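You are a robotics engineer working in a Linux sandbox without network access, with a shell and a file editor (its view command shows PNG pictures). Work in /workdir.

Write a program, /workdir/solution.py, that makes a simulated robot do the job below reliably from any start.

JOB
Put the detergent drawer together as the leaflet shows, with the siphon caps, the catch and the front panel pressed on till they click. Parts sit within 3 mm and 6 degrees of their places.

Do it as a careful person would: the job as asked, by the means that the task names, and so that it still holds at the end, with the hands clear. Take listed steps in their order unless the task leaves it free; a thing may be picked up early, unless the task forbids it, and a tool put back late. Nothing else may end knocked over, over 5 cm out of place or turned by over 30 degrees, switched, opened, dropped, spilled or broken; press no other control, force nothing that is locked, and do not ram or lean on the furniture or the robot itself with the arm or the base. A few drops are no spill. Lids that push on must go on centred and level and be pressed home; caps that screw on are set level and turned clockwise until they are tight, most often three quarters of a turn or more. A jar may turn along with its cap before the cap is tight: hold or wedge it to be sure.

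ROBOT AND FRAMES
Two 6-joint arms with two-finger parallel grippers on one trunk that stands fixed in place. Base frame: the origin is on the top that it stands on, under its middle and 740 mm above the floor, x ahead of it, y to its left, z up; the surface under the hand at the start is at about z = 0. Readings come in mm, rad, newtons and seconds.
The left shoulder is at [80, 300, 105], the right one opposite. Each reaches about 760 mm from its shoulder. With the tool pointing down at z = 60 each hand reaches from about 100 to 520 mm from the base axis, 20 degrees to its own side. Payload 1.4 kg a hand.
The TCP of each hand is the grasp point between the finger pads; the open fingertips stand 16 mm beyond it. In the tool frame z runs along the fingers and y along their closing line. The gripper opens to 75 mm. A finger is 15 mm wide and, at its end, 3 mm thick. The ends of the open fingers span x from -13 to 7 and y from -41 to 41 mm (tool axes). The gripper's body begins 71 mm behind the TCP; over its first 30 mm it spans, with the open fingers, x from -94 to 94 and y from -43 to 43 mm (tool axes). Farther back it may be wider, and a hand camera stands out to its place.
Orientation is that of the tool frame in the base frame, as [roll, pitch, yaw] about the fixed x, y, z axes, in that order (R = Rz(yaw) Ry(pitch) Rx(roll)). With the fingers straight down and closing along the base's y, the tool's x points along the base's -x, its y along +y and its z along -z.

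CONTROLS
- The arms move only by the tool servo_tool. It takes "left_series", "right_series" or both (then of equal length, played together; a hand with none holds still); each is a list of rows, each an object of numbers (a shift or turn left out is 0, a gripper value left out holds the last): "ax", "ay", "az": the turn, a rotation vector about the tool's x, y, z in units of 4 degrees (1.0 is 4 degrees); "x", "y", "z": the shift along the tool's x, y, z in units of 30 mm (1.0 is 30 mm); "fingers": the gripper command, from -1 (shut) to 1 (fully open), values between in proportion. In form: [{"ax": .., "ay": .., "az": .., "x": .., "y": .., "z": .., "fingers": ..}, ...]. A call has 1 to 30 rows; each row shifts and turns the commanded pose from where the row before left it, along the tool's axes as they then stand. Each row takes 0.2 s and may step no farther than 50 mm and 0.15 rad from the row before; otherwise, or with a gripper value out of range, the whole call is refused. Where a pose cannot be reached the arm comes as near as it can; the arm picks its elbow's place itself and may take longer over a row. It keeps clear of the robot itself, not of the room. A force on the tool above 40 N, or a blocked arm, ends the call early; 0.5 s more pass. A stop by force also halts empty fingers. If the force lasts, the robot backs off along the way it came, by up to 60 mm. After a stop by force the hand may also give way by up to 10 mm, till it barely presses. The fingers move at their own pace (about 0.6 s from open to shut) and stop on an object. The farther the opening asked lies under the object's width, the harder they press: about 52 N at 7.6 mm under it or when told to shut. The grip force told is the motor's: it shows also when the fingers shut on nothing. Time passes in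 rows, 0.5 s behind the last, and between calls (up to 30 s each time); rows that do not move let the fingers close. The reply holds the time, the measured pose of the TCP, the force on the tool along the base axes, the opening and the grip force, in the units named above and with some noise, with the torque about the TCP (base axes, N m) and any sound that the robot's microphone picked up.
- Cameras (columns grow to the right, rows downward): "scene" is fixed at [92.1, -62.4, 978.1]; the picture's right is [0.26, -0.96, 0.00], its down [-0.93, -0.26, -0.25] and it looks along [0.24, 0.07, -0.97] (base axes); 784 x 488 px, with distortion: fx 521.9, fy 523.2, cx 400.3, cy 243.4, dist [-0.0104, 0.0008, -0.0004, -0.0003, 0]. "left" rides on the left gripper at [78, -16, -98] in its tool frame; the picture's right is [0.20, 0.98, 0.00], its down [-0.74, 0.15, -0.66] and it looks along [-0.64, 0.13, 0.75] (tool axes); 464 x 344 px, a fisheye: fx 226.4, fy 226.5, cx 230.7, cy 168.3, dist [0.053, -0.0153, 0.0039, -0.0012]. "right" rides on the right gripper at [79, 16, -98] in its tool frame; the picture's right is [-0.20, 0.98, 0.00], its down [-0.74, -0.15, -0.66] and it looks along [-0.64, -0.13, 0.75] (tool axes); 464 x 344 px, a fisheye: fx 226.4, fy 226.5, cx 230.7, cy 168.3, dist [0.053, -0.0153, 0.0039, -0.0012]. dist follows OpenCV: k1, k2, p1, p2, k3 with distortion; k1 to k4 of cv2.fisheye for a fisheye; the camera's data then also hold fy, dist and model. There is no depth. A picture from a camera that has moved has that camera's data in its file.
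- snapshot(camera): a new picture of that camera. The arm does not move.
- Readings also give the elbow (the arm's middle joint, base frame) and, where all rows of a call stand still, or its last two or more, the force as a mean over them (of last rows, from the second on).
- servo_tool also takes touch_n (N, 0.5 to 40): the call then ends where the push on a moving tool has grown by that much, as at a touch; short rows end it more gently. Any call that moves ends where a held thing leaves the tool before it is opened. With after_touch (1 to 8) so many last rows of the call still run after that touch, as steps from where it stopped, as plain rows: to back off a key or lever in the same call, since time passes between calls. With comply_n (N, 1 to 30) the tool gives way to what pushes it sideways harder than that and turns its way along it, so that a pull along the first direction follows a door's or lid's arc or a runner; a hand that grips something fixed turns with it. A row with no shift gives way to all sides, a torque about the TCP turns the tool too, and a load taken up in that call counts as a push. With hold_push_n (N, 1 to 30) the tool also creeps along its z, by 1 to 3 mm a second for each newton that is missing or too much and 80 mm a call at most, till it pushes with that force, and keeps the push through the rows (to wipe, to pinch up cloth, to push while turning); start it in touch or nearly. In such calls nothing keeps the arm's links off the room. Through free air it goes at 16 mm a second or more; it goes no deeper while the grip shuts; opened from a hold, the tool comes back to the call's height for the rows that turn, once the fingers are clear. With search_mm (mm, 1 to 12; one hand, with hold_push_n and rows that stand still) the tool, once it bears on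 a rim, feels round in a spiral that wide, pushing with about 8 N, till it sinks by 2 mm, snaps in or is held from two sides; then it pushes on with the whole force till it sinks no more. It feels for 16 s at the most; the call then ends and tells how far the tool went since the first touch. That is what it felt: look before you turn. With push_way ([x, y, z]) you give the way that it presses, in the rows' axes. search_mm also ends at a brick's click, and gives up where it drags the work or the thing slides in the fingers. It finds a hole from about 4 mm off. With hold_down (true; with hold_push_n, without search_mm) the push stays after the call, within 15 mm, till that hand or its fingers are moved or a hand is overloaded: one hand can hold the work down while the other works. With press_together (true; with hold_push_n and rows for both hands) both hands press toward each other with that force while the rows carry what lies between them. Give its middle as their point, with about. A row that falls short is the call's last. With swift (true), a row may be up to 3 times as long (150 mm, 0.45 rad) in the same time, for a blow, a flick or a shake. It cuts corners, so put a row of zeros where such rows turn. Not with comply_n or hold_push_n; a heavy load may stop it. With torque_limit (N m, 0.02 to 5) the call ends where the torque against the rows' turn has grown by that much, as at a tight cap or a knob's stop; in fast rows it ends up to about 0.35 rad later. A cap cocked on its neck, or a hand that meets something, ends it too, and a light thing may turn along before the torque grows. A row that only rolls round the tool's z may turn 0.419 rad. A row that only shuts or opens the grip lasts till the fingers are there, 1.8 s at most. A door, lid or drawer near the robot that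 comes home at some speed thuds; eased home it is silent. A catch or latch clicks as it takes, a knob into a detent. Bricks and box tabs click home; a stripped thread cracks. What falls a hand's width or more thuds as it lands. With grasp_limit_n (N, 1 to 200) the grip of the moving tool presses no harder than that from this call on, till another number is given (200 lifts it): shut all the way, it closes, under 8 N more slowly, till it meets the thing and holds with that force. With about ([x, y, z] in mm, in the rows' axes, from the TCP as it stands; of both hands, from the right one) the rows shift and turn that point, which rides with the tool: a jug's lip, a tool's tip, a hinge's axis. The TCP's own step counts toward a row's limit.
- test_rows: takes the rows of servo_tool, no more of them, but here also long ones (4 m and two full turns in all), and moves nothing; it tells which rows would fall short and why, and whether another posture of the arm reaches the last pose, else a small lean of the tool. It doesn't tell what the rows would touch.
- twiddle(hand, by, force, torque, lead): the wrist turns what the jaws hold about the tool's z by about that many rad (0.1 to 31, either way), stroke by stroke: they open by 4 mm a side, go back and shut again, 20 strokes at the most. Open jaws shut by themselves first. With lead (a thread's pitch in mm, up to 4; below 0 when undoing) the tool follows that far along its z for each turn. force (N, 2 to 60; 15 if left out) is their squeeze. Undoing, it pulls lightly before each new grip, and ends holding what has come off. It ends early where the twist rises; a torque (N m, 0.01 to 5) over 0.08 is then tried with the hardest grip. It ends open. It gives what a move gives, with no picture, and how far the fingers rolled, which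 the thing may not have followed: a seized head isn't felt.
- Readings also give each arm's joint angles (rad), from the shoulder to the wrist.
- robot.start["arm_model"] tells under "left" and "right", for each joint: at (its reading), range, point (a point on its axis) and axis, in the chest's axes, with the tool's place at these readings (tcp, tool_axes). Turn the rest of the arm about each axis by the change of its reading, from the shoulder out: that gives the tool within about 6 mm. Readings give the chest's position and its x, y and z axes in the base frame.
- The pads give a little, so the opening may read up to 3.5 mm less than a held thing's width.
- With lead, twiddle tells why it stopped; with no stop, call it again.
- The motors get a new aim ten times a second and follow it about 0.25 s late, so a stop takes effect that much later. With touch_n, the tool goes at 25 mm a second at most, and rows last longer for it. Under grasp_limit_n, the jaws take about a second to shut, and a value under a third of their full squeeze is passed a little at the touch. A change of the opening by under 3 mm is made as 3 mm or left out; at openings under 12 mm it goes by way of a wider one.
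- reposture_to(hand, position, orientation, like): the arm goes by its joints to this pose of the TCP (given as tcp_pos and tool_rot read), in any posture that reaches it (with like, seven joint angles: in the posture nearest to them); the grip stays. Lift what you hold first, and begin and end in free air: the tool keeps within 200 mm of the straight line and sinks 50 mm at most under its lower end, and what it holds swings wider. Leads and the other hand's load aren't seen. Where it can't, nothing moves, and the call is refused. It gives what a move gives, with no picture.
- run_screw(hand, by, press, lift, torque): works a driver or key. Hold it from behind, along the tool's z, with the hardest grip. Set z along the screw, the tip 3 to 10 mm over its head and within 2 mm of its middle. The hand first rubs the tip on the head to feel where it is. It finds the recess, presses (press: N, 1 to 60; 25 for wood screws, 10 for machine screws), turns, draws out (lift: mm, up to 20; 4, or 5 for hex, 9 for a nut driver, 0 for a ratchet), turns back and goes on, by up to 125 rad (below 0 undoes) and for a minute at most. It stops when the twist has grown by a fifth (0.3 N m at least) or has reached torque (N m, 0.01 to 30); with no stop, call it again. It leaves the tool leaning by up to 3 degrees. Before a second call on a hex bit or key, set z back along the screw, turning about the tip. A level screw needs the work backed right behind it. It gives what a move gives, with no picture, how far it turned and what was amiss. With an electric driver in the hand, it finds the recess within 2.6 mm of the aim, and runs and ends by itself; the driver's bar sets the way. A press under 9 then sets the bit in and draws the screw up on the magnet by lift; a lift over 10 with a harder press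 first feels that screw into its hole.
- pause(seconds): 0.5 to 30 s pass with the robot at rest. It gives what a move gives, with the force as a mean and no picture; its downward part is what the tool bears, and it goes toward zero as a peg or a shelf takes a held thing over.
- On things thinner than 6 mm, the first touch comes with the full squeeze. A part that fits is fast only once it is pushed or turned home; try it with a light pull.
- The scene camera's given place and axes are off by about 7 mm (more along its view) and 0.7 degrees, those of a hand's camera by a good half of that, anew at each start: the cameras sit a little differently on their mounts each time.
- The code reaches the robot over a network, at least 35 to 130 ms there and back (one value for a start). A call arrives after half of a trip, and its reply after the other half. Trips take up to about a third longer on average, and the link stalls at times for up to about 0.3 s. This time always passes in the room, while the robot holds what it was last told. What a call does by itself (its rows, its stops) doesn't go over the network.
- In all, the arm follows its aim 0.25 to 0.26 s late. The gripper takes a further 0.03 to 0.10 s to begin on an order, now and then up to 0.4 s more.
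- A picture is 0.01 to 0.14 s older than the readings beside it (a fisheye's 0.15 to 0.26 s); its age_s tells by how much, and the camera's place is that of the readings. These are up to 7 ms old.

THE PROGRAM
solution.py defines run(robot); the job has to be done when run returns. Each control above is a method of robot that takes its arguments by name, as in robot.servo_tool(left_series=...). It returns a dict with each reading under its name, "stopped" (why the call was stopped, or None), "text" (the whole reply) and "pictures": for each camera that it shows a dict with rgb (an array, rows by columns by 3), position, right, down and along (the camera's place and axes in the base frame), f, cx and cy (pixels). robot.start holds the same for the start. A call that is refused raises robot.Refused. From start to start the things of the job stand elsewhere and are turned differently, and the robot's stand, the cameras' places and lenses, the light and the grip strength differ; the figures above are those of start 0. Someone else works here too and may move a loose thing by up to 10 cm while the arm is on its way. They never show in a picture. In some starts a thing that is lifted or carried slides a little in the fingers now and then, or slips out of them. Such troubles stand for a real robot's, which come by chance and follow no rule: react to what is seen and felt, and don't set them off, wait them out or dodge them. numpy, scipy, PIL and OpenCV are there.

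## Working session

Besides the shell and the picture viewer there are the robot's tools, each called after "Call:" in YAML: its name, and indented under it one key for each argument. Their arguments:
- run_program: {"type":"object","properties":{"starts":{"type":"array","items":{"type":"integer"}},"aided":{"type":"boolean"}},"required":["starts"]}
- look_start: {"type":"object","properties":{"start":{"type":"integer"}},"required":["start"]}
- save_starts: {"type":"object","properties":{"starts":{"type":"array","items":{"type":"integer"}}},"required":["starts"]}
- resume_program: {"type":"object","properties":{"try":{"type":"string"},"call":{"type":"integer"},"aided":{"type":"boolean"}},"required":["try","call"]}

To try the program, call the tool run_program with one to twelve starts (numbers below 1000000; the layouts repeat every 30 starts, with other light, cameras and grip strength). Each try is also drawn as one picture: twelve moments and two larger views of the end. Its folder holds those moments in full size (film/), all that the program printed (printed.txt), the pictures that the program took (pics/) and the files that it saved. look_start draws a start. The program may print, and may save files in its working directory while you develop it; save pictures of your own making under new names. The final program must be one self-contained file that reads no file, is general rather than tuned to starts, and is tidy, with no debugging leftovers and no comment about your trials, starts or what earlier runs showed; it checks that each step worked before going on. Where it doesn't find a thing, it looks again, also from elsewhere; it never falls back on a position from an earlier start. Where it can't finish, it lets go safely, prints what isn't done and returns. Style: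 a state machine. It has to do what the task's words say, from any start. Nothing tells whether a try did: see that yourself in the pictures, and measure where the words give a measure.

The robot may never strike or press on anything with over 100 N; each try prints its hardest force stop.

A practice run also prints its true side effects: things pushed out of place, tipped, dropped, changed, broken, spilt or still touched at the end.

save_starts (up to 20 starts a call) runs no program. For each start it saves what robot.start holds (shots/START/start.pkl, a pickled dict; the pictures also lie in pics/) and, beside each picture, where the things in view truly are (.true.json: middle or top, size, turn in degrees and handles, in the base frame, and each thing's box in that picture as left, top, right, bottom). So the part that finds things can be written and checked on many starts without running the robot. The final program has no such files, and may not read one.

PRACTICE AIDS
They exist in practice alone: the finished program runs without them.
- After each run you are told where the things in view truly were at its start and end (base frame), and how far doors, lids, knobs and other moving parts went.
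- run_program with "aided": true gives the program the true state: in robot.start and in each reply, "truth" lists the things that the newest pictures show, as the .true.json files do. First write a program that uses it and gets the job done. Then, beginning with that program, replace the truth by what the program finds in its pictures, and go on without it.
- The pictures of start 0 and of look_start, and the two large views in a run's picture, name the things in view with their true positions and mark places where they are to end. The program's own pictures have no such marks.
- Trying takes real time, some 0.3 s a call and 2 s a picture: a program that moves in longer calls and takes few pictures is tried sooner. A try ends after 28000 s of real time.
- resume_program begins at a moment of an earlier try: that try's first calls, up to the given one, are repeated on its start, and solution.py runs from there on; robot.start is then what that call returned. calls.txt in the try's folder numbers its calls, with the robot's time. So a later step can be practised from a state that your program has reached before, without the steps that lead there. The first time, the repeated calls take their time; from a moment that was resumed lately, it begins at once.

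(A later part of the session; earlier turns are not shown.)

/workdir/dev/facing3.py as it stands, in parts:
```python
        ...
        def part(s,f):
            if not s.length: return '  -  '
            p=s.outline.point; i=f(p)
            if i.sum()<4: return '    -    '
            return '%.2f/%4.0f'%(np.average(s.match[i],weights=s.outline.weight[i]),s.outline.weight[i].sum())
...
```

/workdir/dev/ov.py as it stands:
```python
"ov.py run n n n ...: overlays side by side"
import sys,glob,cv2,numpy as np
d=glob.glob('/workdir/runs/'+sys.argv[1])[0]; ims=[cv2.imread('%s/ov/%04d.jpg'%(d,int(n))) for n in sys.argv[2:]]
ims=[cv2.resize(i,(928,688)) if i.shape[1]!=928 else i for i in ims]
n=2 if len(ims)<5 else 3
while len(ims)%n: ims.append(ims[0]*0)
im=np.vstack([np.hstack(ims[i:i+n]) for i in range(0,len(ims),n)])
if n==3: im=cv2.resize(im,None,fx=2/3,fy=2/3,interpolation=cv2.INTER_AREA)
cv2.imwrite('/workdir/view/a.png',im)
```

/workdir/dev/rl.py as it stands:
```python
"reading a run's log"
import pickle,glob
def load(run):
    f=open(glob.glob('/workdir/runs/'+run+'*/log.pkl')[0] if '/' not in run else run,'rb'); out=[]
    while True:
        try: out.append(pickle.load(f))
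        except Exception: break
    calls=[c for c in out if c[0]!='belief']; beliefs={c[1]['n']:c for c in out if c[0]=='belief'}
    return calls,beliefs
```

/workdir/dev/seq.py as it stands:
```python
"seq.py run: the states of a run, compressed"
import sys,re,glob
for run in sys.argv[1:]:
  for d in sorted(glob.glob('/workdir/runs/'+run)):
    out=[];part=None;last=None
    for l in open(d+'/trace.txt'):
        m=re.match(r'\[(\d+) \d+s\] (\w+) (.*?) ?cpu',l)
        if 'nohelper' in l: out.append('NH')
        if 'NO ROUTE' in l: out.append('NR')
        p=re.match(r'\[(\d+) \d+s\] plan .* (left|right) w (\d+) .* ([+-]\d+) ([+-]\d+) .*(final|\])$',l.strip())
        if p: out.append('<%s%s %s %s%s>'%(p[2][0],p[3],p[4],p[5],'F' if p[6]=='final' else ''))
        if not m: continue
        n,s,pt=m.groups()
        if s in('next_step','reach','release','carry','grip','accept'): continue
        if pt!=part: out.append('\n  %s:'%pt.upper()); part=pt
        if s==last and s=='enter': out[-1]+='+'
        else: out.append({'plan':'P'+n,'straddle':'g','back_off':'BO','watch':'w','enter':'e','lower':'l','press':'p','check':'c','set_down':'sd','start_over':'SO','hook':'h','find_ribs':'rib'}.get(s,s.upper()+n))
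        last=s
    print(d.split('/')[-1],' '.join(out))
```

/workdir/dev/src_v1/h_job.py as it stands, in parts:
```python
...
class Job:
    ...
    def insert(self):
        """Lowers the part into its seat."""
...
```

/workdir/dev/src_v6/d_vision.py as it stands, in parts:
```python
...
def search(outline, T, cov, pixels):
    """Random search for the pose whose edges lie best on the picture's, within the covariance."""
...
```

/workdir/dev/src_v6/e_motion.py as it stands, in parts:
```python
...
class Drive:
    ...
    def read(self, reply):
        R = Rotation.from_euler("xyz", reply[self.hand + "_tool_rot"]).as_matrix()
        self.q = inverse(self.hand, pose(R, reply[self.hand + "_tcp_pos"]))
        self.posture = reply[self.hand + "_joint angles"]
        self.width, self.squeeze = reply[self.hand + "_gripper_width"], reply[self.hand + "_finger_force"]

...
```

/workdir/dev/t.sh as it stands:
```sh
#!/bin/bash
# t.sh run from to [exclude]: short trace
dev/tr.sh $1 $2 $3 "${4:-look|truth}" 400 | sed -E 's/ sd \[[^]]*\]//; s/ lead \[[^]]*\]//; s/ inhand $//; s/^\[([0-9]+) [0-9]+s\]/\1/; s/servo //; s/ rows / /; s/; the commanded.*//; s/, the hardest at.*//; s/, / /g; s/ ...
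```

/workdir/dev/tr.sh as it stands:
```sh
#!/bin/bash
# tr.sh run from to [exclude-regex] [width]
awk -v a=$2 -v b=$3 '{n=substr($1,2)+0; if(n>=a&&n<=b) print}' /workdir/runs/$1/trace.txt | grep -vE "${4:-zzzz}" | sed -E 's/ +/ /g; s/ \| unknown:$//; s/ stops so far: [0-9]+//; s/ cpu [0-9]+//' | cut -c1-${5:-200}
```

```bash
cd /workdir; python3 dev/seq.py '023_start17[24567]' | cut -c1-900; dev/t.sh 023_start176 55 82 | cut -c1-200
```

```text
023_start172 
  : SURVEY0 SEARCH12 
  PANEL: P12 FIND_HOOKS12 P19 <l20 +15 +15F> g w h l p c 
  CATCH: P60 rib P62 <r30 +0 +0> g sd P87 rib P91 <r30 -45 +45> g sd P111 rib P114 <r20 +15 +15F> g w e l p c 
  GATE: P144 <r12 -23 -22F> g BO P167 <r12 -22 -22F> g BO P190 <r12 -31 -30F> g RECOVER202 SO LOSE202 SEARCH203 P207 <r36 -3 -3> g sd P227 <r36 -40 +45F> g w e l c 
  BASKET: P261 <l46 +15 +15F> g BO P277 <l46 +15 +15F> g BO P292 <l50 +0 +0F> g w e+++++++++++ SO PUT_AWAY422 sd P436 <l46 +0 +0F> g BO P447 <l46 +15 +15F> g BO P460 <l50 -15 -15F> P462 <l46 +15 +15F> g w e l c 
  BLEACH CUP: P494 <l60 +15 +15F> g w e l c 
  SOFTENER CUP: P533 <l50 -15 -15F> g w e l c 
  FIRST CAP: P568 <r16 +15 +15F> g w e l p c 
  SECOND CAP: P604 <r16 -41 +45> g sd P628 <l16 +15 +15F> g w e l p c FINISH663
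023_start174 
  : SURVEY0 SEARCH12 
  PANEL: P12 <l11 +45 -45> g sd P37 FIND_HOOKS37 P39 <l20 -15 -15F> g w h l p c 
  CATCH: P78 rib P80 <r30 +30 +30F> g w e l p c 
  GATE: P120 <r36 -25 -22F> g RECOVER144 SO LOSE144 SEARCH145 P147 <r36 -28 -30F> g w e l c 
  BASKET: P183 <l50 +15 +15F> g w e l c 
  BLEACH CUP: P223 <l60 -15 -15F> g w e l c 
  SOFTENER CUP: P261 <r50 -15 -15F> g RECOVER276 SO LOSE276 SEARCH277 P281 <r56 +30 -60> g sd P303 <l50 +60 -30F> g w e+++++++++++ SO PUT_AWAY423 sd P437 <r50 -15 -15F> g w e l c 
  FIRST CAP: P470 <r16 +30 +30F> g w e l p c 
  SECOND CAP: P502 <r16 +29 -60> g sd P523 <l16 +15 +15F> g w e l p c FINISH558
023_start175 
  : SURVEY0 SEARCH12 
  PANEL: P12 <l11 +45 -45> g sd P38 SEARCH38 P42 FIND_HOOKS42 P44 <l20 -15 -15F> g w h l p c 
  CATCH: P86 rib P89 <r30 +0 +0> g sd P110 rib P114 <r30 -45 +45> g sd P136 rib P138 <r20 -15 -15F> g w e l p c PUSH175 c 
  GATE: P191 <r36 -26 -22F> g RECOVER206 SO LOSE206 SEARCH207 P211 SWEEP211 INSPECT220 P222 <r36 -5 -5> g sd P244 <r36 +33 -52F> g w e l c 
  BASKET: P278 <l50 -15 -15F> g w e l c 
  BLEACH CUP: P314 <l60 -30 -30F> g w e l c 
  SOFTENER CUP: P352 <r50 +0 +0F> g w e l c 
  FIRST CAP: P390 <r16 +30 +30F> g w e l p c 
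  SECOND CAP: P432 <r16 +30 +30F> g RECOVER449 SO LOSE449 SEARCH450 P472 SEARCH472 P495 SEARCH495 P520 SEARCH520 NR P543 SEARCH543 P567 SEARCH567 P591 SEARCH591 NR P616 GIVE_UP616 FINISH616
023_start176 
  : SURVEY0 SEARCH12 
  PANEL: P12 <l11 +15 +15> g sd P35 <l11 +45 -45> g sd P63 FIND_HOOKS63 P65 <l20 -15 -15F> g RECOVER78 SO LOSE78 SEARCH79 P101 SEARCH101 P126 SEARCH126 P151 SEARCH151 P176 SEARCH176 P202 SEARCH202 P228 GIVE_UP228 
  CATCH: P228 rib P230 <r20 -15 -15F> g RECOVER246 SO LOSE246 SEARCH247 P251 rib P255 <r30 +15 +15> g sd P277 rib P279 <r30 -45 +45> g sd P301 rib P303 <r30 -15 -15F> g w e+ l p c 
  GATE: P338 <r12 -23 -22F> g RECOVER356 SO LOSE356 SEARCH357 P361 <r12 -23 -22F> g w e l c 
  BASKET: P390 <l50 +15 +15F> g w e l c 
  BLEACH CUP: P425 <l60 -15 -15F> g w e l c 
  SOFTENER CUP: P461 <r50 +0 +0F> g w e+ l c 
  FIRST CAP: P495 <r16 -41 +45> g sd P518 <r16 +15 +15F> g w e l p c 
  SECOND CAP: P553 <r16 -41 +45> g sd P578 <r16 +15 +15F> g RECOVER593 SO LOSE593 SEARCH594 P598 <r18 -16 -4> g sd P619 <r16 -41 +45> g sd P643 <r16 +15 +15F> g w e l p c FINISH680
023_start177 
  : SURVEY0 SEARCH12 
  PANEL: P12 <l11 +15 +15> g sd P33 <l11 +45 -45> g sd P60 FIND_HOOKS60 P62 <l20 -15 -15F> g RECOVER71 SO LOSE71 SEARCH72 P76 <l11 +15 +15> g sd P98 <l11 +45 -45> g RECOVER109 SO LOSE109 SEARCH110 P114 <l11 +45 -45> g RECOVER130 SO LOSE130 SEARCH131 P135 <l11 +45 -45> g sd P156 SEARCH156 P160 FIND_HOOKS160 P166 <l20 -15 -15F> g w h l p c 
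  CATCH: P205 rib P208 <r30 +0 +0> g sd P230 rib P232 <r30 +30 -60F> g w e+ l p c 
  GATE: P284 <r36 -33 -30F> g RECOVER296 SO LOSE296 SEARCH297 P301 <r36 +4 +27> g sd P328 <r36 +33 -52F> g w e l c 
  BASKET: P364 <l50 -15 -15F> g RECOVER378 SO LOSE378 SEARCH379 P383 <l50 -45 -45> g sd P422 <r50 -45 +45> g sd P443 <l46 +0 +0F> g w e l c 
  BLEACH CUP: P476 <l50 -30 -30F> g w e l c 
  SOFTENER CUP: P511 <r50 -15 -15F> g w e l c 
  FIRST CAP: P549 <r16 +30 +30F> g w e l p c 
  SECOND CAP: P587 <r18 -4 -4> g sd P610 <r16 -26 +60> g sd P639 <l16 +15 +15F> g w e l p c FINISH681
55 l 6 [353.8 234.2 47.3] F [1.7 -1.3 1.9] w 11.1 43.8 
56 l 8 [351.0 230.9 37.7] F [0.7 1.7 1.0] w 11.1 44.1 
57 off 0.73 [0.54 0.33 6.16] [0.81 0.15 -0.11] inhand [-1.3 -0.41 -0.85 -1.11 4.75 -1.18]
58 l 6 [351.2 231.8 31.7] F [-0.6 -1.3 2.5] w 11.1 43.7 
58 glide short by [-0.7 -0.9 -2.1] vs seat [0.71 0.62 0.25 -0.2 0.07 0.15]
58 sink to -2.0 got 0.1
58 release panel
59 l 3 [350.5 231.3 31.8] F [-3.0 -1.3 -0.4] w 11.1 43.8 
60 l 2 [350.8 231.1 31.6] F [-2.0 -0.5 -0.5] w 18.3 0.0 
61 l 6 [352.8 240.2 44.0] F [-2.6 -1.6 -1.7] w 18.3 0.0 
61 glide short by [-2.1 -0.3 -4.1]
62 l 11 [353.7 241.5 120.1] F [-1.0 -1.9 -2.6] w 18.3 0.0 
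63 plan panel
63 find_hooks panel
64 l 15 [289.2 245.2 176.3] F [2.5 0.3 3.1] w 0.0 36.6 
65 face True panel(22 -6 -0 t0/0 y-0/2)
65 plan panel
65 plan panel left w 20 pad [0. -10. 65.] -15 -15 [299. 200. 36.] final
65 reach panel
66 l 22 [275.9 211.4 102.0] F [1.1 1.1 2.1] w 75.0 0.0 
67 straddle panel
68 l 4 [275.6 210.5 98.8] F [0.5 1.1 2.3] w 39.9 0.1 
69 l 8 [275.9 211.0 92.4] F [1.0 0.6 2.7] w 39.9 0.1 
70 off 1.79 [1.35 0.18 23.8 ] [0.22 0.56 0.22]
71 l 8 [274.5 209.4 91.6] F [0.4 0.7 2.5] w 39.9 0.0 
72 off 1.61 [-0.12 -1.51 23.08] [0.14 0.43 0.03]
73 l 8 [275.1 211.0 91.9] F [0.3 0.8 2.5] w 39.9 0.0 
74 off 0.70 [0.61 0.25 23.59] [0.05 0.03 0.08]
75 l 6 [273.6 210.8 66.9] F [1.1 1.3 3.9] w 39.9 0.0 
75 glide short by [0.6 0.1 1.8]
75 sink to 0.3 got -1.5
76 off 0.84 [-0.62 0.5 -1.4 ] [0.17 0.16 0.14]
76 grip panel
77 l 2 [273.9 210.7 66.9] F [-0.1 1.3 4.0] w 18.9 49.8 
78 l 13 [273.2 210.0 129.1] F [1.2 -0.6 -0.3] w 12.0 0.1 stopped in row 8 (left hand): the held thing left the tool
78 recover panel
78 start_over panel
78 lose panel
79 l 5 [273.7 209.6 134.5] F [-2.4 1.9 -3.7] w 12.0 0.0 
79 search panel
80 l 17 [270.1 444.3 394.3] F [1.0 -1.4 -3.4] w 0.0 38.6 
82 l 19 [276.3 248.3 191.1] F [0.3 1.4 2.8] w 0.0 38.7 
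```

```bash
cd /workdir; ls runs/023_start176/ov | head -50 | tr '\n' ' '; python3 dev/ov.py 023_start176 73 75 82 84 86 88
```

```text
0003.jpg 0004.jpg 0005.jpg 0007.jpg 0010.jpg 0012.jpg 0014.jpg 0017.jpg 0019.jpg 0021.jpg 0024.jpg 0027.jpg 0030.jpg 0035.jpg 0038.jpg 0041.jpg 0043.jpg 0046.jpg 0048.jpg 0051.jpg 0054.jpg 0057.jpg 0063.jpg 0065.jpg 0067.jpg 0070.jpg 0072.jpg 0074.jpg 0076.jpg 0081.jpg 0083.jpg 0085.jpg 0087.jpg 0089.jpg 0091.jpg 0093.jpg 0095.jpg 0097.jpg 0099.jpg 0101.jpg 0104.jpg 0106.jpg 0108.jpg 0110.jpg 0112.jpg 0114.jpg 0116.jpg 0118.jpg 0120.jpg 0122.jpg [ WARN:0@0.009] global loadsave.cpp:275 findDecoder imread_('/workdir/runs/023_start176/ov/0073.jpg'): can't open/read file: check file path/integrity
[ WARN:0@0.009] global loadsave.cpp:275 findDecoder imread_('/workdir/runs/023_start176/ov/0075.jpg'): can't open/read file: check file path/integrity
[ WARN:0@0.009] global loadsave.cpp:275 findDecoder imread_('/workdir/runs/023_start176/ov/0082.jpg'): can't open/read file: check file path/integrity
[ WARN:0@0.009] global loadsave.cpp:275 findDecoder imread_('/workdir/runs/023_start176/ov/0084.jpg'): can't open/read file: check file path/integrity
[ WARN:0@0.009] global loadsave.cpp:275 findDecoder imread_('/workdir/runs/023_start176/ov/0086.jpg'): can't open/read file: check file path/integrity
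[ WARN:0@0.009] global loadsave.cpp:275 findDecoder imread_('/workdir/runs/023_start176/ov/0088.jpg'): can't open/read file: check file path/integrity
Traceback (most recent call last):
  File "/workdir/dev/ov.py", line 4, in <module>
    ims=[cv2.resize(i,(928,688)) if i.shape[1]!=928 else i for i in ims]
                                    ^^^^^^^
AttributeError: 'NoneType' object has no attribute 'shape'
```

```bash
cd /workdir; python3 dev/ov.py 023_start176 76 81 83 85 87 89; grep -E "^\[(8[1-9]|9[0-9]) .*(look|truth)" runs/023_start176/trace.txt | cut -c1-250 | head -8; python3 - <<'E'
import sys; sys.path.insert(0,'/workdir/dev')
from rl import load
C,B=load('023_start176')
for n in (76,81,83,228):
    print(n,[(x['name'],x['centre'],x['yaw'],x['tilt']) for x in C[n][2].get('truth',[]) if 'drawer' in x['name'] and 'leaf' not in x['name']])
E
```

```text
[81 158s]   look scene drawer:0.84/100% softener:0.95/92% bleach:0.86/100% first:0.77/100% basket:0.82/100% catch:0.93/100% leaflet:0.98/95%  | unknown: panel
[81 158s]     vs truth drawer(18 -4 -0 t0/0 y-90/-89)  softener(12 -5 -0 t0/0 y-62/120) bleach(31 -5 -0 t0/0 y30/-148) basket(25 -13 -0 t0/0 y-33/149) catch(12 -9 -0 t0/0 y75/-103) first(14 -13 -0 t86/86 y-22/69)
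[83 165s]   look left drawer:0.65/39% bleach:0.91/100% basket:0.77/36% first:0.65/99% leaflet:0.93/66%  | unknown: panel
[83 165s]     vs truth drawer(17 -4 -0 t0/0 y-91/-89)  bleach(30 -6 -0 t0/0 y30/-148) basket(25 -13 -0 t0/0 y-33/149) first(14 -13 -0 t86/86 y-22/69)
[85 169s]   look left drawer:0.65/64% bleach:0.90/97% first:0.78/94% leaflet:0.96/50% catch:0.82/100%  | unknown: panel
[85 169s]     vs truth drawer(17 -4 -0 t0/0 y-91/-89)  bleach(30 -5 -0 t0/0 y30/-148) catch(12 -9 -0 t0/0 y75/-103) first(14 -13 -0 t86/86 y-22/69)
[87 176s]   look left drawer:0.84/78% basket:0.81/42% leaflet:0.97/48%  | unknown: panel
[87 176s]     vs truth drawer(17 -4 -0 t0/0 y-91/-89)  basket(25 -13 -0 t0/0 y-33/149)
76 [('detergent drawer', [247.0, 81.0, 23.0], -89.0, 0), ('drawer front panel', [277.0, 206.0, 36.0], 2.0, 0)]
81 [('detergent drawer', [247.0, 80.0, 23.0], -89.0, 0), ('drawer front panel', [285.0, 177.0, 36.0], 1.0, 45)]
83 [('detergent drawer', [247.0, 80.0, 23.0], -89.0, 0), ('drawer front panel', [285.0, 177.0, 36.0], 1.0, 45)]
228 [('detergent drawer', [247.0, 80.0, 23.0], -89.0, 0), ('drawer front panel', [285.0, 177.0, 36.0], 1.0, 45)]
```

View /workdir/view/a.png

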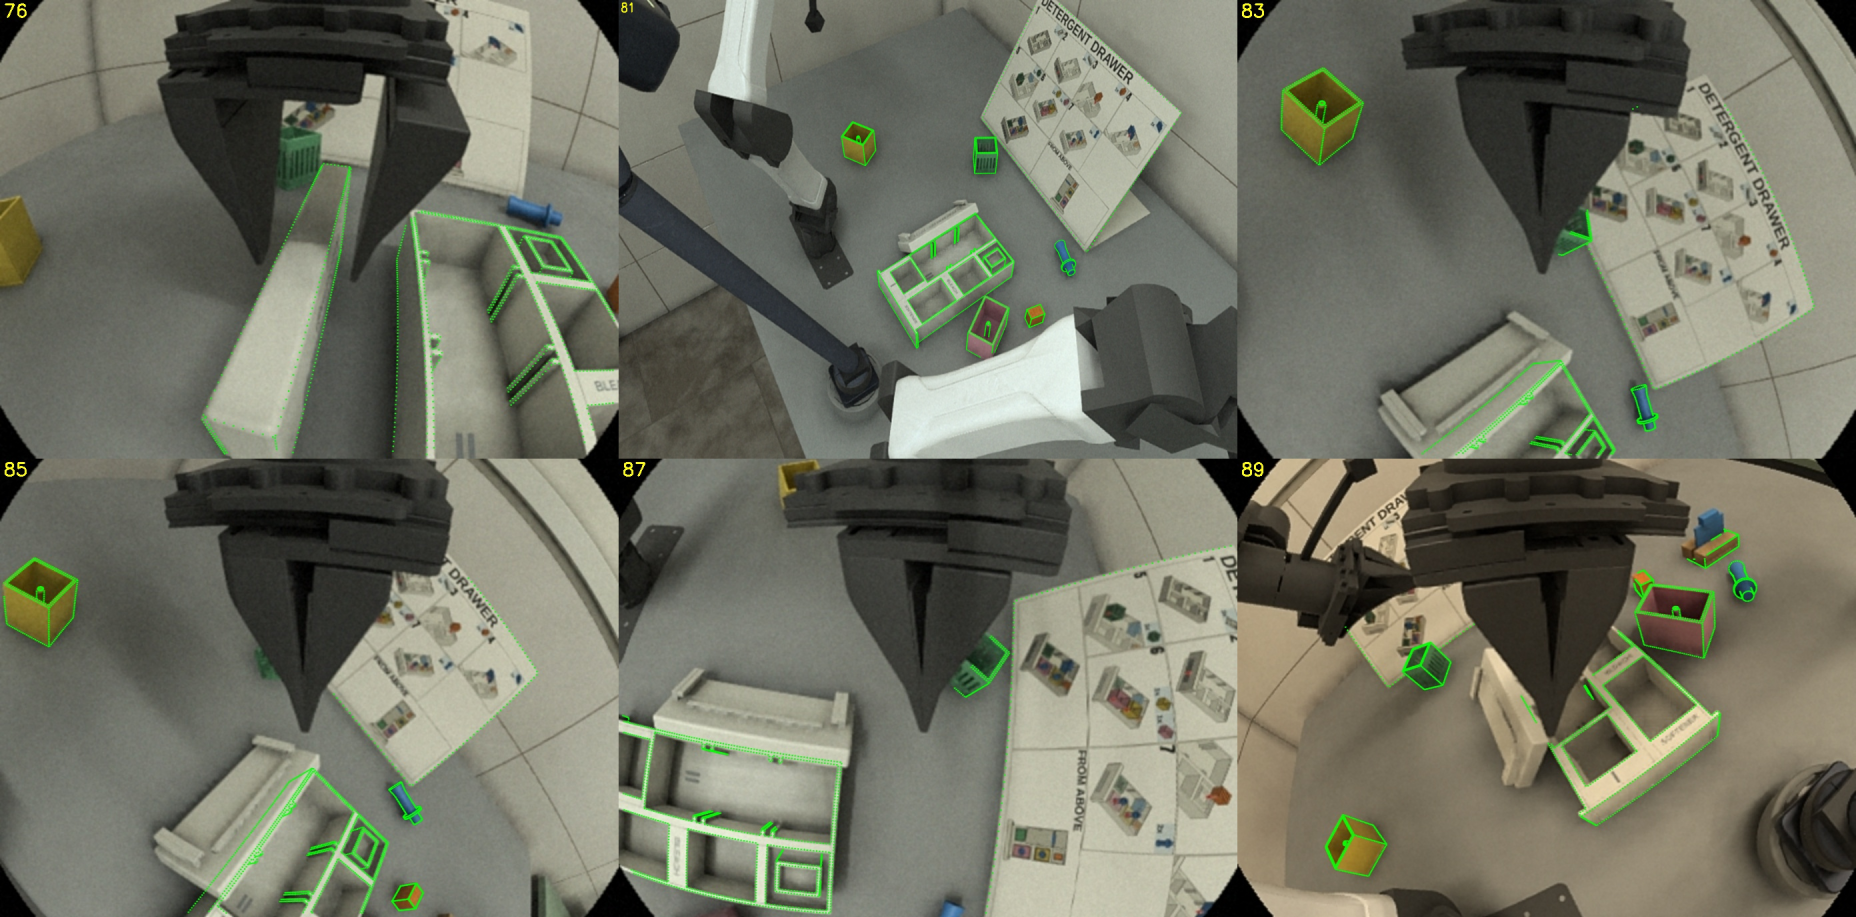

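```bash
cd /workdir; ls runs/023_start175/ov | awk -F. '$1>449 && $1<500' | tr '\n' ' '; python3 - <<'E'
import sys; sys.path.insert(0,'/workdir/dev')
from rl import load
C,B=load('023_start175')
for n in sorted(B):
    if 450<n<460: print(n,[(x['name'],x['centre'],x['yaw'],x['tilt']) for x in C[n][2].get('truth',[]) if 'cap' in x['name'] or 'soft' in x['name']])
E
python3 dev/ov.py 023_start175 $(ls runs/023_start175/ov | awk -F. '$1>450 {print $1+0}' | head -6); python3 -c "
import cv2; a=cv2.imread('/workdir/view/a.png'); cv2.imwrite('/workdir/view/a.png',cv2.resize(a,None,fx=.75,fy=.75,interpolation=cv2.INTER_AREA))"
```

```text
0452.jpg 0454.jpg 0456.jpg 0458.jpg 0460.jpg 0462.jpg 0464.jpg 0466.jpg 0468.jpg 0470.jpg 0472.jpg 0475.jpg 0477.jpg 0479.jpg 0481.jpg 0483.jpg 0485.jpg 0487.jpg 0489.jpg 0491.jpg 0493.jpg 0495.jpg 0498.jpg 452 [('softener cup', [300.0, -57.0, 32.0], -89.0, 0), ('siphon cap', [389.0, -56.0, 43.0], 174.0, 0), ('siphon cap', [320.0, -63.0, 42.0], 144.0, 180)]
454 [('softener cup', [300.0, -57.0, 32.0], -89.0, 0), ('siphon cap', [389.0, -56.0, 43.0], 174.0, 0), ('siphon cap', [320.0, -63.0, 42.0], 144.0, 180)]
456 [('softener cup', [300.0, -57.0, 32.0], -89.0, 0), ('siphon cap', [389.0, -56.0, 43.0], 174.0, 0), ('siphon cap', [320.0, -63.0, 42.0], 144.0, 180)]
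458 [('softener cup', [300.0, -57.0, 32.0], -89.0, 0), ('siphon cap', [389.0, -56.0, 43.0], 174.0, 0), ('siphon cap', [320.0, -63.0, 42.0], 144.0, 180)]
```

View /workdir/view/a.png

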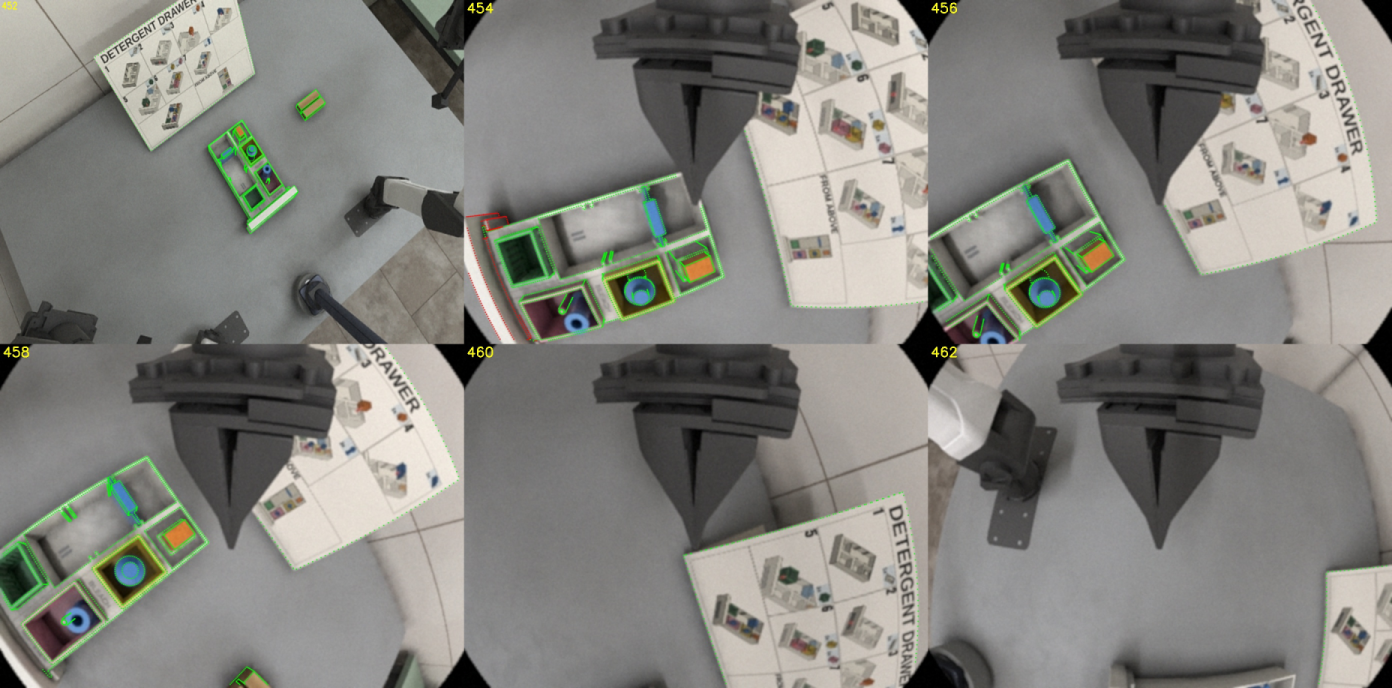

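```bash
cd /workdir; dev/t.sh 023_start172 144 167 'xxxx' 230 | grep -v -E "^[0-9]+ [lr] [0-9]+ " | cut -c1-200; echo; dev/t.sh 023_start172 261 277 'xxxx' 230 | cut -c1-200
```

```text
144 look right drawer:0.84/51% catch:0.87/72%
144 vs truth drawer(-3 5 -1 t0/0 y-114/-115) catch(-1 7 -1 t0/0 y-114/65)
144 check catch
144 checked catch taps 0 [-0.28 -0.16 0.1 0.07 0.58 0.04] click accept
144 accept catch
144 next_step catch
144 plan gate
144 plan gate right w 12 pad [0. 0. 58.] -23 -22 [404. -252. 37.] final
144 reach gate
147 look right drawer:0.64/48% gate:0.82/76% stand:0.89/70% second:0.77/100% first:0.82/100% leaflet:0.88/48%
147 vs truth drawer(-3 5 -1 t0/0 y-114/-115) gate(6 7 -0 t3/3 y92/-90) first(2 8 -1 t0/0 y-0/-86) second(3 5 -0 t86/86 y41/-49)
147 straddle gate
150 look right drawer:0.71/50% gate:0.80/78%
150 vs truth drawer(-3 6 -1 t0/0 y-113/-115) gate(6 7 -0 t3/3 y92/-90)
150 off 0.85 [-0.32 -0.5 54.49] [0.22 0.06 -0.47]
151 glide short by [-0.3 -0.2 5.3]
151 sink to 0.3 got -5.0
152 look right drawer:0.63/46% gate:0.56/75%
152 vs truth drawer(-3 6 -1 t0/0 y-113/-115) gate(6 7 -0 t3/3 y92/-90)
153 glide short by [-2.4 -1.8 -3.1]
153 sink to 54.0 got 57.1
155 look right drawer:0.71/50% gate:0.79/82%
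155 vs truth drawer(-3 6 -1 t0/0 y-113/-115) gate(6 7 0 t3/3 y92/-90)
155 off 1.16 [1. 0.1 51.7] [-0.45 -0.03 -0.29]
156 glide short by [0.7 -1. 5.1]
156 sink to 0.3 got -4.8
157 look right drawer:0.61/43% gate:0.54/75%
157 vs truth drawer(-3 6 -1 t0/0 y-113/-115) gate(5 7 -0 t3/3 y92/-90)
158 glide short by [-1.2 -1.4 -1.6]
158 sink to 54.0 got 55.6
160 look right drawer:0.73/50% gate:0.81/82%
160 vs truth drawer(-3 6 -1 t0/0 y-113/-115) gate(5 7 1 t3/3 y92/-90)
160 off 2.15 [0.21 1.84 51.38] [-0.4 0.22 -0.07]
162 look right drawer:0.69/51% gate:0.79/79%
162 vs truth drawer(-3 6 -1 t0/0 y-113/-115) gate(5 7 1 t3/3 y92/-90)
162 off 1.16 [-0.39 -1.04 51.5 ] [-0.03 -0.13 -0.11]
163 glide short by [0.8 -1.3 6. ]
163 sink to 0.3 got -5.7
164 look right drawer:0.64/47% gate:0.53/76%
164 vs truth drawer(-3 6 -1 t0/0 y-113/-115) gate(5 7 0 t3/3 y92/-90)
165 glide short by [-3.3 1.6 -3.7]
165 sink to 54.0 got 57.7
165 back_off gate
167 look right drawer:0.72/54% gate:0.80/83%
167 vs truth drawer(-3 6 -1 t0/0 y-113/-115) gate(5 6 1 t3/3 y92/-90)
167 plan gate
167 plan gate right w 12 pad [0. 0. 58.] -22 -22 [403. -254. 38.] final
167 reach gate

261 look left drawer:0.88/73% gate:0.68/67%
261 vs truth drawer(-4 4 -1 t0/0 y-114/-115) gate(-3 6 -1 t0/1 y-114/-115)
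261 checked gate taps 0 [-0.32 0.39 0.23 -0.27 0.43 -0.18] accept
261 accept gate
261 next_step gate
261 plan basket
261 plan basket left w 46 pad [0. 0. 55.] +15 +15 [276. 456. 28.] final
261 reach basket
262 r 30 [270.3 -444.4 384.2] F [1.4 1.2 3.8] w 0.0 35.4 
263 r 2 [270.3 -444.4 384.2] F [1.0 1.4 3.8] w 0.0 35.6 
264 l 30 [287.8 455.2 118.4] F [3.7 3.6 1.3] w 75.0 0.1 
265 l 5 [287.8 455.4 118.3] F [3.0 2.8 1.8] w 75.0 0.2 
266 look left basket:0.58/86% bleach:0.71/23%
266 vs truth bleach(-11 4 -0 t0/0 y86/-96) basket(-17 4 0 t0/0 y111/-161)
266 straddle basket
267 l 5 [290.7 463.6 105.9] F [0.7 0.5 2.1] w 66.0 0.1 
268 l 8 [290.9 463.0 97.7] F [-0.5 1.2 2.3] w 66.0 0.0 
269 look left basket:0.58/89%
269 vs truth basket(-16 3 0 t0/0 y111/-161)
269 off 1.84 [-0.85 1.19 16.6 ] [-0.85 0.72 0.45]
270 l 8 [291.3 461.7 98.8] F [-1.6 0.6 2.7] w 66.0 0.1 
271 look left basket:0.60/88%
271 vs truth basket(-16 3 0 t0/0 y111/-161)
271 off 0.61 [-0.45 0.37 17.08] [-0. -0.07 0. ]
272 l 5 [292.3 462.0 80.6] F [-1.5 1.5 2.8] w 66.0 0.0 
272 glide short by [-0.2 -0.4 0.5]
272 sink to 0.3 got -0.2
273 look left basket:0.57/89%
273 vs truth basket(-15 3 0 t0/0 y111/-161)
273 off 0.87 [-0.81 -0.1 -0.08] [-0.12 -0.1 0.02]
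273 grip basket
274 l 2 [292.0 462.3 79.4] F [-1.0 0.4 2.0] w 37.8 0.1 
275 l 2 [292.4 462.3 79.0] F [-0.8 2.0 1.7] w 66.0 0.1 
275 back_off basket
276 l 9 [291.8 459.9 130.7] F [-0.9 0.2 -4.0] w 66.0 0.0 
277 look left basket:0.61/84%
277 vs truth basket(-17 2 1 t0/0 y111/-161)
277 plan basket
277 plan basket left w 46 pad [0. 0. 55.] +15 +15 [274. 454. 29.] final
277 reach basket
```

```bash
cd /workdir; grep -E "vs truth.*basket" runs/023_start172/trace.txt | sed -E 's/ vs truth.*(basket\([^)]*\)).*/\1/' | tr -s ' ' | tr '\n' ' ' | cut -c1-2500; echo;  grep -E "look.*basket:" runs/023_start172/trace.txt | sed -E 's/ [0-9]+s\] +look (\w+).*(basket:[^ ]*).*/ \1 \2/' | tr '\n' ' ' | cut -c1-1500; python3 dev/ov.py 023_start172 4 266 273 302
```

```text
[5 13s] basket(-5 13 -0 t0/0 y-69/-161) [7 30s] basket(-13 10 -0 t0/0 y-68/-161) [12 44s] basket(-15 7 -0 t0/0 y-68/-161) [205 403s] basket(-15 4 -0 t0/0 y-68/-161) [266 513s] basket(-17 4 0 t0/0 y111/-161) [269 517s] basket(-16 3 0 t0/0 y111/-161) [271 520s] basket(-16 3 0 t0/0 y111/-161) [273 521s] basket(-15 3 0 t0/0 y111/-161) [277 526s] basket(-17 2 1 t0/0 y111/-161) [280 534s] basket(-20 7 1 t0/0 y-69/-161) [283 538s] basket(-20 8 1 t0/0 y-69/-161) [285 540s] basket(-20 8 1 t0/0 y-69/-161) [287 542s] basket(-20 9 1 t0/0 y-69/-161) [292 548s] basket(-22 7 1 t0/0 y-68/-160) [294 553s] basket(-23 8 1 t0/0 y112/-160) [297 557s] basket(-23 7 1 t0/0 y112/-160) [299 559s] basket(-23 7 1 t0/0 y112/-160) [301 561s] basket(-23 7 1 t0/0 y112/-160) [305 567s] basket(-22 7 2 t1/0 y112/-160) [307 571s] basket(-10 8 6 t1/1 y66/155) [310 579s] basket(-6 6 -1 t2/1 y64/155) [312 582s] basket(-6 5 -1 t0/2 y67/158) [313 582s] basket(-5 4 -1 t0/2 y66/158) [316 586s] basket(-5 4 -1 t0/2 y66/158) [317 586s] basket(-5 4 -1 t1/2 y66/158) [320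 591s] basket(-5 4 -0 t0/2 y67/158) [321 591s] basket(-5 4 -0 t1/2 y66/158) [323 594s] basket(-5 4 -1 t0/2 y67/158) [324 594s] basket(-6 3 -1 t0/2 y67/158) [327 598s] basket(-7 4 -1 t0/2 y67/159) [328 598s] basket(-6 4 -0 t1/2 y66/159) [330 601s] basket(-6 4 -1 t0/2 y66/159) [331 601s] basket(-6 3 -1 t0/2 y66/159) [334 606s] basket(-7 4 -1 t0/2 y67/159) [335 606s] basket(-6 3 -1 t2/2 y66/159) [337 609s] basket(-5 4 -1 t0/2 y66/159) [338 609s] basket(-5 4 -1 t1/2 y66/159) [340 611s] basket(-5 4 -1 t0/2 y66/159) [341 611s] basket(-5 4 -0 t0/2 y66/159) [344 616s] basket(-6 4 -1 t0/2 y67/159) [345 616s] basket(-6 4 -1 t1/2 y66/159) [347 619s] basket(-6 4 -0 t0/2 y67/159) [348 619s] basket(-6 4 -0 t1/2 y67/159) [350 622s] basket(-7 5 -0 t0/2 y66/159) [351 622s] basket(-6 4 -0 t0/2 y66/159) [353 624s] basket(-5 4 -0 t0/2 y66/159) [354 624s] basket(-5 4 -0 t0/2 y66/159) [357 629s] basket(-8 5 -2 t0/3 y67/159) [358 629s] basket(-6 4 -1 t2/3 y67/159) [360 632s] basket(-6 4 -1 t0/2 y67/160) [361 632s] basket(-5 4 -0 t1/2 y67/160) [363 635s] basket(7 1 -6 t21/2 y70/160) [364 635s] basket(-5 2 -0 t2/2 y66/160) [366 638s] basket(-6 2 -1 t0/3 y66/160) [367 638s] basket(-6 2 0 t1/4 y67/160) [370 642s] basket(-5 2 -0 t0/4 y67/160) [371 642s] basket(-5 2 -1 t1/4 y67/160) [373 645s] basket(-6 2 -0 t0/4 y66/159) [374 645s] basket(-6 2 -0 t0/4 y66/159) [377 650s] basket(-6 2 0 t1/4 y67/160) [378 650s] basket(-5 2 1 t1/4 y67/160) [380 653s] basket(-5 2 -1 t0

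[5 right basket:0.72/54% [7 left basket:0.64/59% [12 scene basket:0.64/100% [205 scene basket:0.64/91% [266 left basket:0.58/86% [269 left basket:0.58/89% [271 left basket:0.60/88% [273 left basket:0.57/89% [277 left basket:0.61/84% [280 left basket:0.60/79% [283 left basket:0.56/88% [285 left basket:0.56/87% [287 left basket:0.54/89% [292 left basket:0.61/82% [294 left basket:0.63/98% [297 left basket:0.62/100% [299 left basket:0.62/100% [301 left basket:0.59/100% [305 left basket:0.62/82% [307 left basket:0.63/82% [310 right basket:0.82/92% [312 left basket:MISS(0.48) [313 right basket:0.67/79% [316 left basket:MISS(0.47) [317 right basket:0.65/79% [320 left basket:MISS(0.47) [321 right basket:0.65/78% [323 left basket:MISS(0.44) [324 right basket:0.69/79% [327 left basket:MISS(0.41) [328 right basket:0.69/78% [330 left basket:MISS(0.35) [331 right basket:0.70/79% [334 left basket:MISS(0.34) [335 right basket:0.71/78% [337 left basket:MISS(0.28) [338 right basket:0.68/79% [340 left basket:MISS(0.28) [341 right basket:0.72/79% [344 left basket:MISS(0.37) [345 right basket:0.68/78% [347 left basket:MISS(0.31) [348 right basket:0.65/76% [350 left basket:MISS(0.29) [351 right basket:0.66/77% [353 left basket:MISS(0.29) [354 right basket:0.65/78% [357 left basket:MISS(0.31) [358 right basket:0.72/77% [360 left basket:MISS(0.28) [361 right basket:0.68/75% [363 left basket:0.60/65% [364 right basket:0.68/76% [366 left basket:MISS(0.28) [367 right basket:0.63/76% [370 left basket:M[ WARN:0@0.021] global loadsave.cpp:275 findDecoder imread_('/workdir/runs/023_start172/ov/0302.jpg'): can't open/read file: check file path/integrity
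Traceback (most recent call last):
  File "/workdir/dev/ov.py", line 4, in <module>
    ims=[cv2.resize(i,(928,688)) if i.shape[1]!=928 else i for i in ims]
                                    ^^^^^^^
AttributeError: 'NoneType' object has no attribute 'shape'
```

```bash
cd /workdir; python3 - <<'E'
import re,glob,collections,numpy as np
D=collections.defaultdict(list); S=collections.defaultdict(list); O=collections.defaultdict(list)
for f in sorted(glob.glob('runs/0[12][6-9,2,3]_*/trace.txt')):
    if int(f[5:8])<17: continue
    L=open(f).read().splitlines(); w=None; state=None
    for i,l in enumerate(L):
        m=re.search(r'\] plan (.*) (left|right) w (\d+)',l)
        if m: part,w=m[1],int(m[3])
        m=re.search(r'\] (\w+) .*cpu',l)
        if m: state=m[1]
        if re.search(r'\] grip .*cpu',l):
            m=re.search(r' w ([\d.]+) ([\d.]+)',L[i+1]); D[part.split()[-1] if 'cap' in part else part,w].append((float(m[1])-w,float(m[2]),f[5:17]))
        m=re.search(r'sink to 0.3 got (\S+)',l)
        if m: O[part.split()[-1] if 'cap' in part else part].append(float(m[1]))
        m=re.search(r'look (left|right) ',l)
        if m and state in('reach','straddle'):
            k=re.search(r' %s:([\d.]+)/'%part.split()[0],l)
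            if k: S[part.split()[-1] if 'cap' in part else part].append(float(k[1]))
for k,v in sorted(D.items()):
    d=np.array([x[0] for x in v]); print(k,len(v),np.percentile(d,[0,5,50,95,100]).round(1),[(round(x[0],1),x[1],x[2]) for x in v if abs(x[0]+1)>1.3][:6])
for k,v in S.items(): print('score',k,len(v),np.percentile(v,[1,5,25,50,95]).round(2),'sink',np.percentile(O[k],[0,2,10,50,90,98,100]).round(1))
E
python3 dev/seq.py '023_start174' | grep SOFT; grep -E "vs truth.*softener" runs/023_start174/trace.txt | awk -F'[][ ]' '$2>275 && $2<345' | sed -E 's/ [0-9]+s\] +vs truth.*(softener\([^)]*\)).*/\1/; s/softener//' | tr -s ' ' | tr '\n' ' '; dev/t.sh 023_start174 318 345 'truth' 200 | cut -c1-160
```

```text
('basket', 46) 48 [-8.2 -1.1 -0.8 20.  20.1] [(19.8, 0.1, '017_start121'), (19.9, 0.0, '017_start123'), (19.4, 0.0, '017_start124'), (19.3, 0.0, '017_start128'), (19.3, 0.2, '017_start128'), (19.3, 0.0, '017_start128')]
('basket', 50) 48 [-5.  -1.1 -0.8 19.9 20.1] [(20.1, 0.2, '017_start120'), (19.9, 0.2, '017_start125'), (19.4, 0.0, '017_start126'), (19.7, 0.1, '017_start127'), (19.3, 0.1, '017_start128'), (19.5, 0.0, '017_start129')]
('bleach cup', 50) 30 [-1.2 -1.2 -0.9 20.1 20.1] [(20.1, 0.1, '017_start120'), (20.0, 0.0, '017_start121'), (20.1, 0.0, '017_start124'), (20.1, 0.1, '017_start124'), (20.0, 0.0, '017_start127'), (19.9, 0.1, '017_start131')]
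('bleach cup', 60) 57 [-1.4 -1.2 -0.8 15.  15. ] [(14.6, 0.1, '017_start120'), (15.0, 0.0, '017_start123'), (15.0, 0.0, '017_start125'), (15.0, 0.0, '017_start126'), (14.9, 0.1, '017_start128'), (14.9, 0.2, '017_start128')]
('cap', 16) 187 [-8.4 -1.3 -1.  20.  20.4] [(19.8, 0.1, '017_start120'), (19.8, 0.0, '017_start120'), (20.0, 0.1, '017_start123'), (19.8, 0.0, '017_start123'), (19.8, 0.0, '017_start123'), (20.0, 0.1, '017_start123')]
('cap', 18) 29 [-2.  -2.  19.9 20.  20.1] [(19.8, 0.0, '017_start120'), (19.9, 0.1, '017_start121'), (19.9, 0.0, '017_start121'), (19.9, 0.0, '017_start121'), (19.9, 0.1, '017_start121'), (19.9, 0.2, '017_start121')]
('catch', 20) 31 [-1.1 -1.  -0.8 20.2 20.4] [(20.0, 0.1, '017_start120'), (20.4, 0.1, '017_start121'), (19.8, 0.1, '017_start125'), (19.4, 0.0, '017_start127'), (20.3, 0.1, '017_start129'), (19.4, 0.0, '017_start130')]
('catch', 30) 101 [-1.2 -1.1 -0.8 20.1 20.3] [(19.9, 0.0, '017_start122'), (19.8, 0.1, '017_start123'), (20.0, 0.1, '017_start123'), (19.6, 0.1, '017_start124'), (19.9, 0.0, '017_start124'), (20.2, 0.0, '017_start124')]
('gate', 12) 64 [-1.  -0.9 -0.7 20.3 20.5] [(19.4, 0.0, '017_start120'), (19.6, 0.0, '017_start121'), (20.2, 0.1, '017_start123'), (20.5, 0.0, '017_start124'), (20.4, 0.3, '017_start125'), (20.5, 0.1, '017_start126')]
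('gate', 36) 27 [-1.2 -1.2 -0.9 -0.6 19.9] [(19.9, 0.1, '017_start131')]
('panel', 11) 105 [-0.2  0.   0.2 19.8 20.3] [(19.7, 0.0, '017_start120'), (19.4, 0.1, '017_start120'), (10.1, 0.0, '017_start120'), (20.2, 0.0, '017_start121'), (9.6, 0.0, '017_start121'), (19.8, 0.1, '017_start122')]
('panel', 20) 80 [-1.5 -1.4 -1.1 20.3 20.3] [(20.0, 0.1, '017_start120'), (20.0, 0.1, '017_start120'), (19.9, 0.1, '017_start121'), (19.9, 0.1, '017_start122'), (20.0, 0.1, '017_start123'), (20.0, 0.1, '017_start123')]
('softener cup', 3) 21 [-1.1 -1.1 -1.  -0.9 20.1] [(20.1, 0.1, '017_start127')]
('softener cup', 50) 56 [-1.4 -1.1 -0.9 20.  20.2] [(20.1, 0.1, '017_start120'), (20.2, 0.1, '017_start121'), (20.0, 0.0, '017_start121'), (20.0, 0.2, '017_start123'), (19.4, 0.1, '017_start124'), (19.7, 0.0, '017_start125')]
('softener cup', 56) 1 [-0.9 -0.9 -0.9 -0.9 -0.9] []
score panel 541 [0.51 0.58 0.74 0.82 0.9 ] sink [-4.5 -1.5 -0.7  0.2  1.9  4.   6.7]
score catch 427 [0.56 0.65 0.75 0.83 0.92] sink [-2.4 -1.3 -0.6  0.4  3.   5.3  5.6]
score gate 309 [0.52 0.54 0.67 0.75 0.9 ] sink [-6.  -5.  -4.4 -0.4  1.2  2.7  4. ]
score basket 280 [0.53 0.58 0.79 0.87 0.93] sink [-3.1 -2.5 -1.   0.1  1.6  5.2  7.2]
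score bleach cup 286 [0.56 0.72 0.85 0.89 0.95] sink [-4.6 -1.6 -0.6  0.3  1.4  2.5  3.8]
score softener cup 255 [0.65 0.77 0.84 0.88 0.93] sink [-3.5 -3.  -1.   0.2  1.7  4.3  8. ]
score cap 652 [0.51 0.52 0.6  0.68 0.83] sink [-2.5 -1.4 -0.8  0.2  1.3  5.2 29.8]
  SOFTENER CUP: P261 <r50 -15 -15F> g RECOVER276 SO LOSE276 SEARCH277 P281 <r56 +30 -60> g sd P303 <l50 +60 -30F> g w e+++++++++++ SO PUT_AWAY423 sd P437 <r50 -15 -15F> g w e l c 
[279(14 8 -0 t90/90 y-90/-169) [281(14 7 0 t90/90 y96/-169) [283(14 7 0 t90/90 y-106/-169) [286(14 7 0 t90/90 y-121/-169) [288(14 7 0 t90/90 y-129/-169) [290(14 7 0 t90/90 y-127/-169) [293(14 7 1 t88/87 y-22/-17) [295(2 10 1 t90/91 y1/-1) [298(-0 12 1 t90/91 y0/-2) [303(0 11 0 t90/90 y1/-2) [306(3 10 0 t90/90 y-180/-2) [309(3 10 0 t90/90 y-180/-2) [311(3 10 0 t90/90 y-180/-2) [313(3 10 -0 t90/90 y-180/-2) [316(3 10 0 t90/90 y180/-2) [318(10 8 -1 t2/1 y96/-85) [321(10 8 1 t1/1 y97/-85) [323(8 7 -0 t1/1 y97/-85) [324(10 7 -0 t1/1 y97/-85) [326(9 8 0 t0/0 y97/-85) [327(10 7 1 t1/0 y97/-85) [329(10 6 2 t0/0 y97/-85) [330(11 6 3 t0/1 y97/-85) [332(10 6 2 t0/1 y97/-85) [333(10 5 3 t0/1 y97/-85) [336(10 5 1 t0/1 y97/-86) [337(11 4 1 t0/1 y97/-86) [339(11 4 2 t0/1 y97/-86) [340(11 4 1 t0/1 y97/-86) [342(10 4 1 t0/1 y97/-86) [343(10 4 1 t0/1 y97/-86) 318 look left drawer:0.85/23% panel:0.88/76% softener:0.69/93% basket:0.85/60%
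318 watch softener cup
319 l 6 [220.1 -47.8 123.5] F [0.8 -7.6 1.8] w 49.1 55.8 
320 r 27 [329.6 -149.3 150.0] F [0.0 -0.3 2.8] w 0.0 42.8 
321 look right softener:0.68/69% drawer:MISS(0.44)
321 enter softener cup
322 l 8 [218.3 -47.1 109.8] F [0.8 2.3 1.3] w 49.1 55.7 
323 look left softener:0.65/83%
324 look right softener:0.68/69% drawer:MISS(0.44)
324 off 4.25 [-1.89 3.59 43.54] [0.93 0.57 0.25] inhand [0.31 -0.16 -0.64 -0.3 -0.24 0.11]
325 l 8 [218.9 -49.7 113.1] F [-0.2 0.2 2.9] w 49.1 56.1 
326 look left softener:0.69/85%
327 look right softener:0.67/69% drawer:MISS(0.44)
327 off 1.86 [-0.25 -1.64 48.02] [-0.78 -0.05 0.27] inhand [0.38 -0.19 -0.73 -0.29 -0.2 -0.01]
328 l 8 [219.4 -49.5 111.1] F [0.7 1.5 1.1] w 49.1 55.4 
329 look left softener:0.70/85%
330 look right softener:0.63/69% drawer:MISS(0.43)
330 off 1.99 [0.7 -1.72 46.6 ] [-0.49 -0.15 0.17] inhand [0.42 -0.18 -0.77 -0.26 -0.19 -0.12]
331 l 8 [218.1 -49.4 111.8] F [1.1 0.0 1.7] w 49.1 55.1 
332 look left softener:0.68/85%
333 look right softener:0.64/70% drawer:MISS(0.45)
333 off 2.35 [-0.83 -2.06 47.3 ] [-0.32 0.11 0.16] inhand [0.45 -0.18 -0.8 -0.24 -0.19 -0.2 ]
333 off 2.35 [-0.83 -2.06 47.3 ] [-0.32 0.11 0.16] inhand [0.45 -0.18 -0.8 -0.24 -0.19 -0.2 ]
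334 l 8 [218.3 -48.2 108.4] F [0.0 -2.8 10.9] w 49.1 55.5 
334 glide short by [0.6 0.6 -10.1] vs seat [-0.81 0.46 44.24 -0.4 0.05 -0.71]
334 sink to 34.0 got 44.1
334 enter softener cup
335 l 9 [219.1 -47.9 111.1] F [1.3 0.8 2.0] w 49.1 55.5 
336 look left softener:0.67/85%
337 look right softener:0.64/70% drawer:MISS(0.41)
337 off 1.19 [0.52 -1.04 47.01] [-0.19 -0.06 0.03] inhand [0.57 -0.19 -0.89 -0.19 -0.07 -0.46]
338 l 8 [218.2 -47.8 110.7] F [0.6 0.4 3.2] w 49.1 55.4 
339 look left softener:0.68/84%
340 look right drawer:0.46/39% softener:0.62/69%
340 off 2.32 [-0.33 -2. 45.83] [-0.24 0.12 0.38] inhand [0.56 -0.19 -0.95 -0.18 0.04 -0.59]
341 l 8 [218.7 -46.5 110.1] F [0.7 0.3 2.6] w 49.1 55.4 
342 look left softener:0.67/84%
343 look right drawer:0.46/38% softener:0.62/69%
343 off 2.03 [0.28 -1.58 45.61] [-0.2 0.19 0.6 ] inhand [0.54 -0.21 -0.97 -0.17 0.07 -0.64]
344 l 8 [219.1 -44.4 107.5] F [-0.1 2.6 1.9] w 49.1 55.3 
345 look left softener:0.67/84%
```

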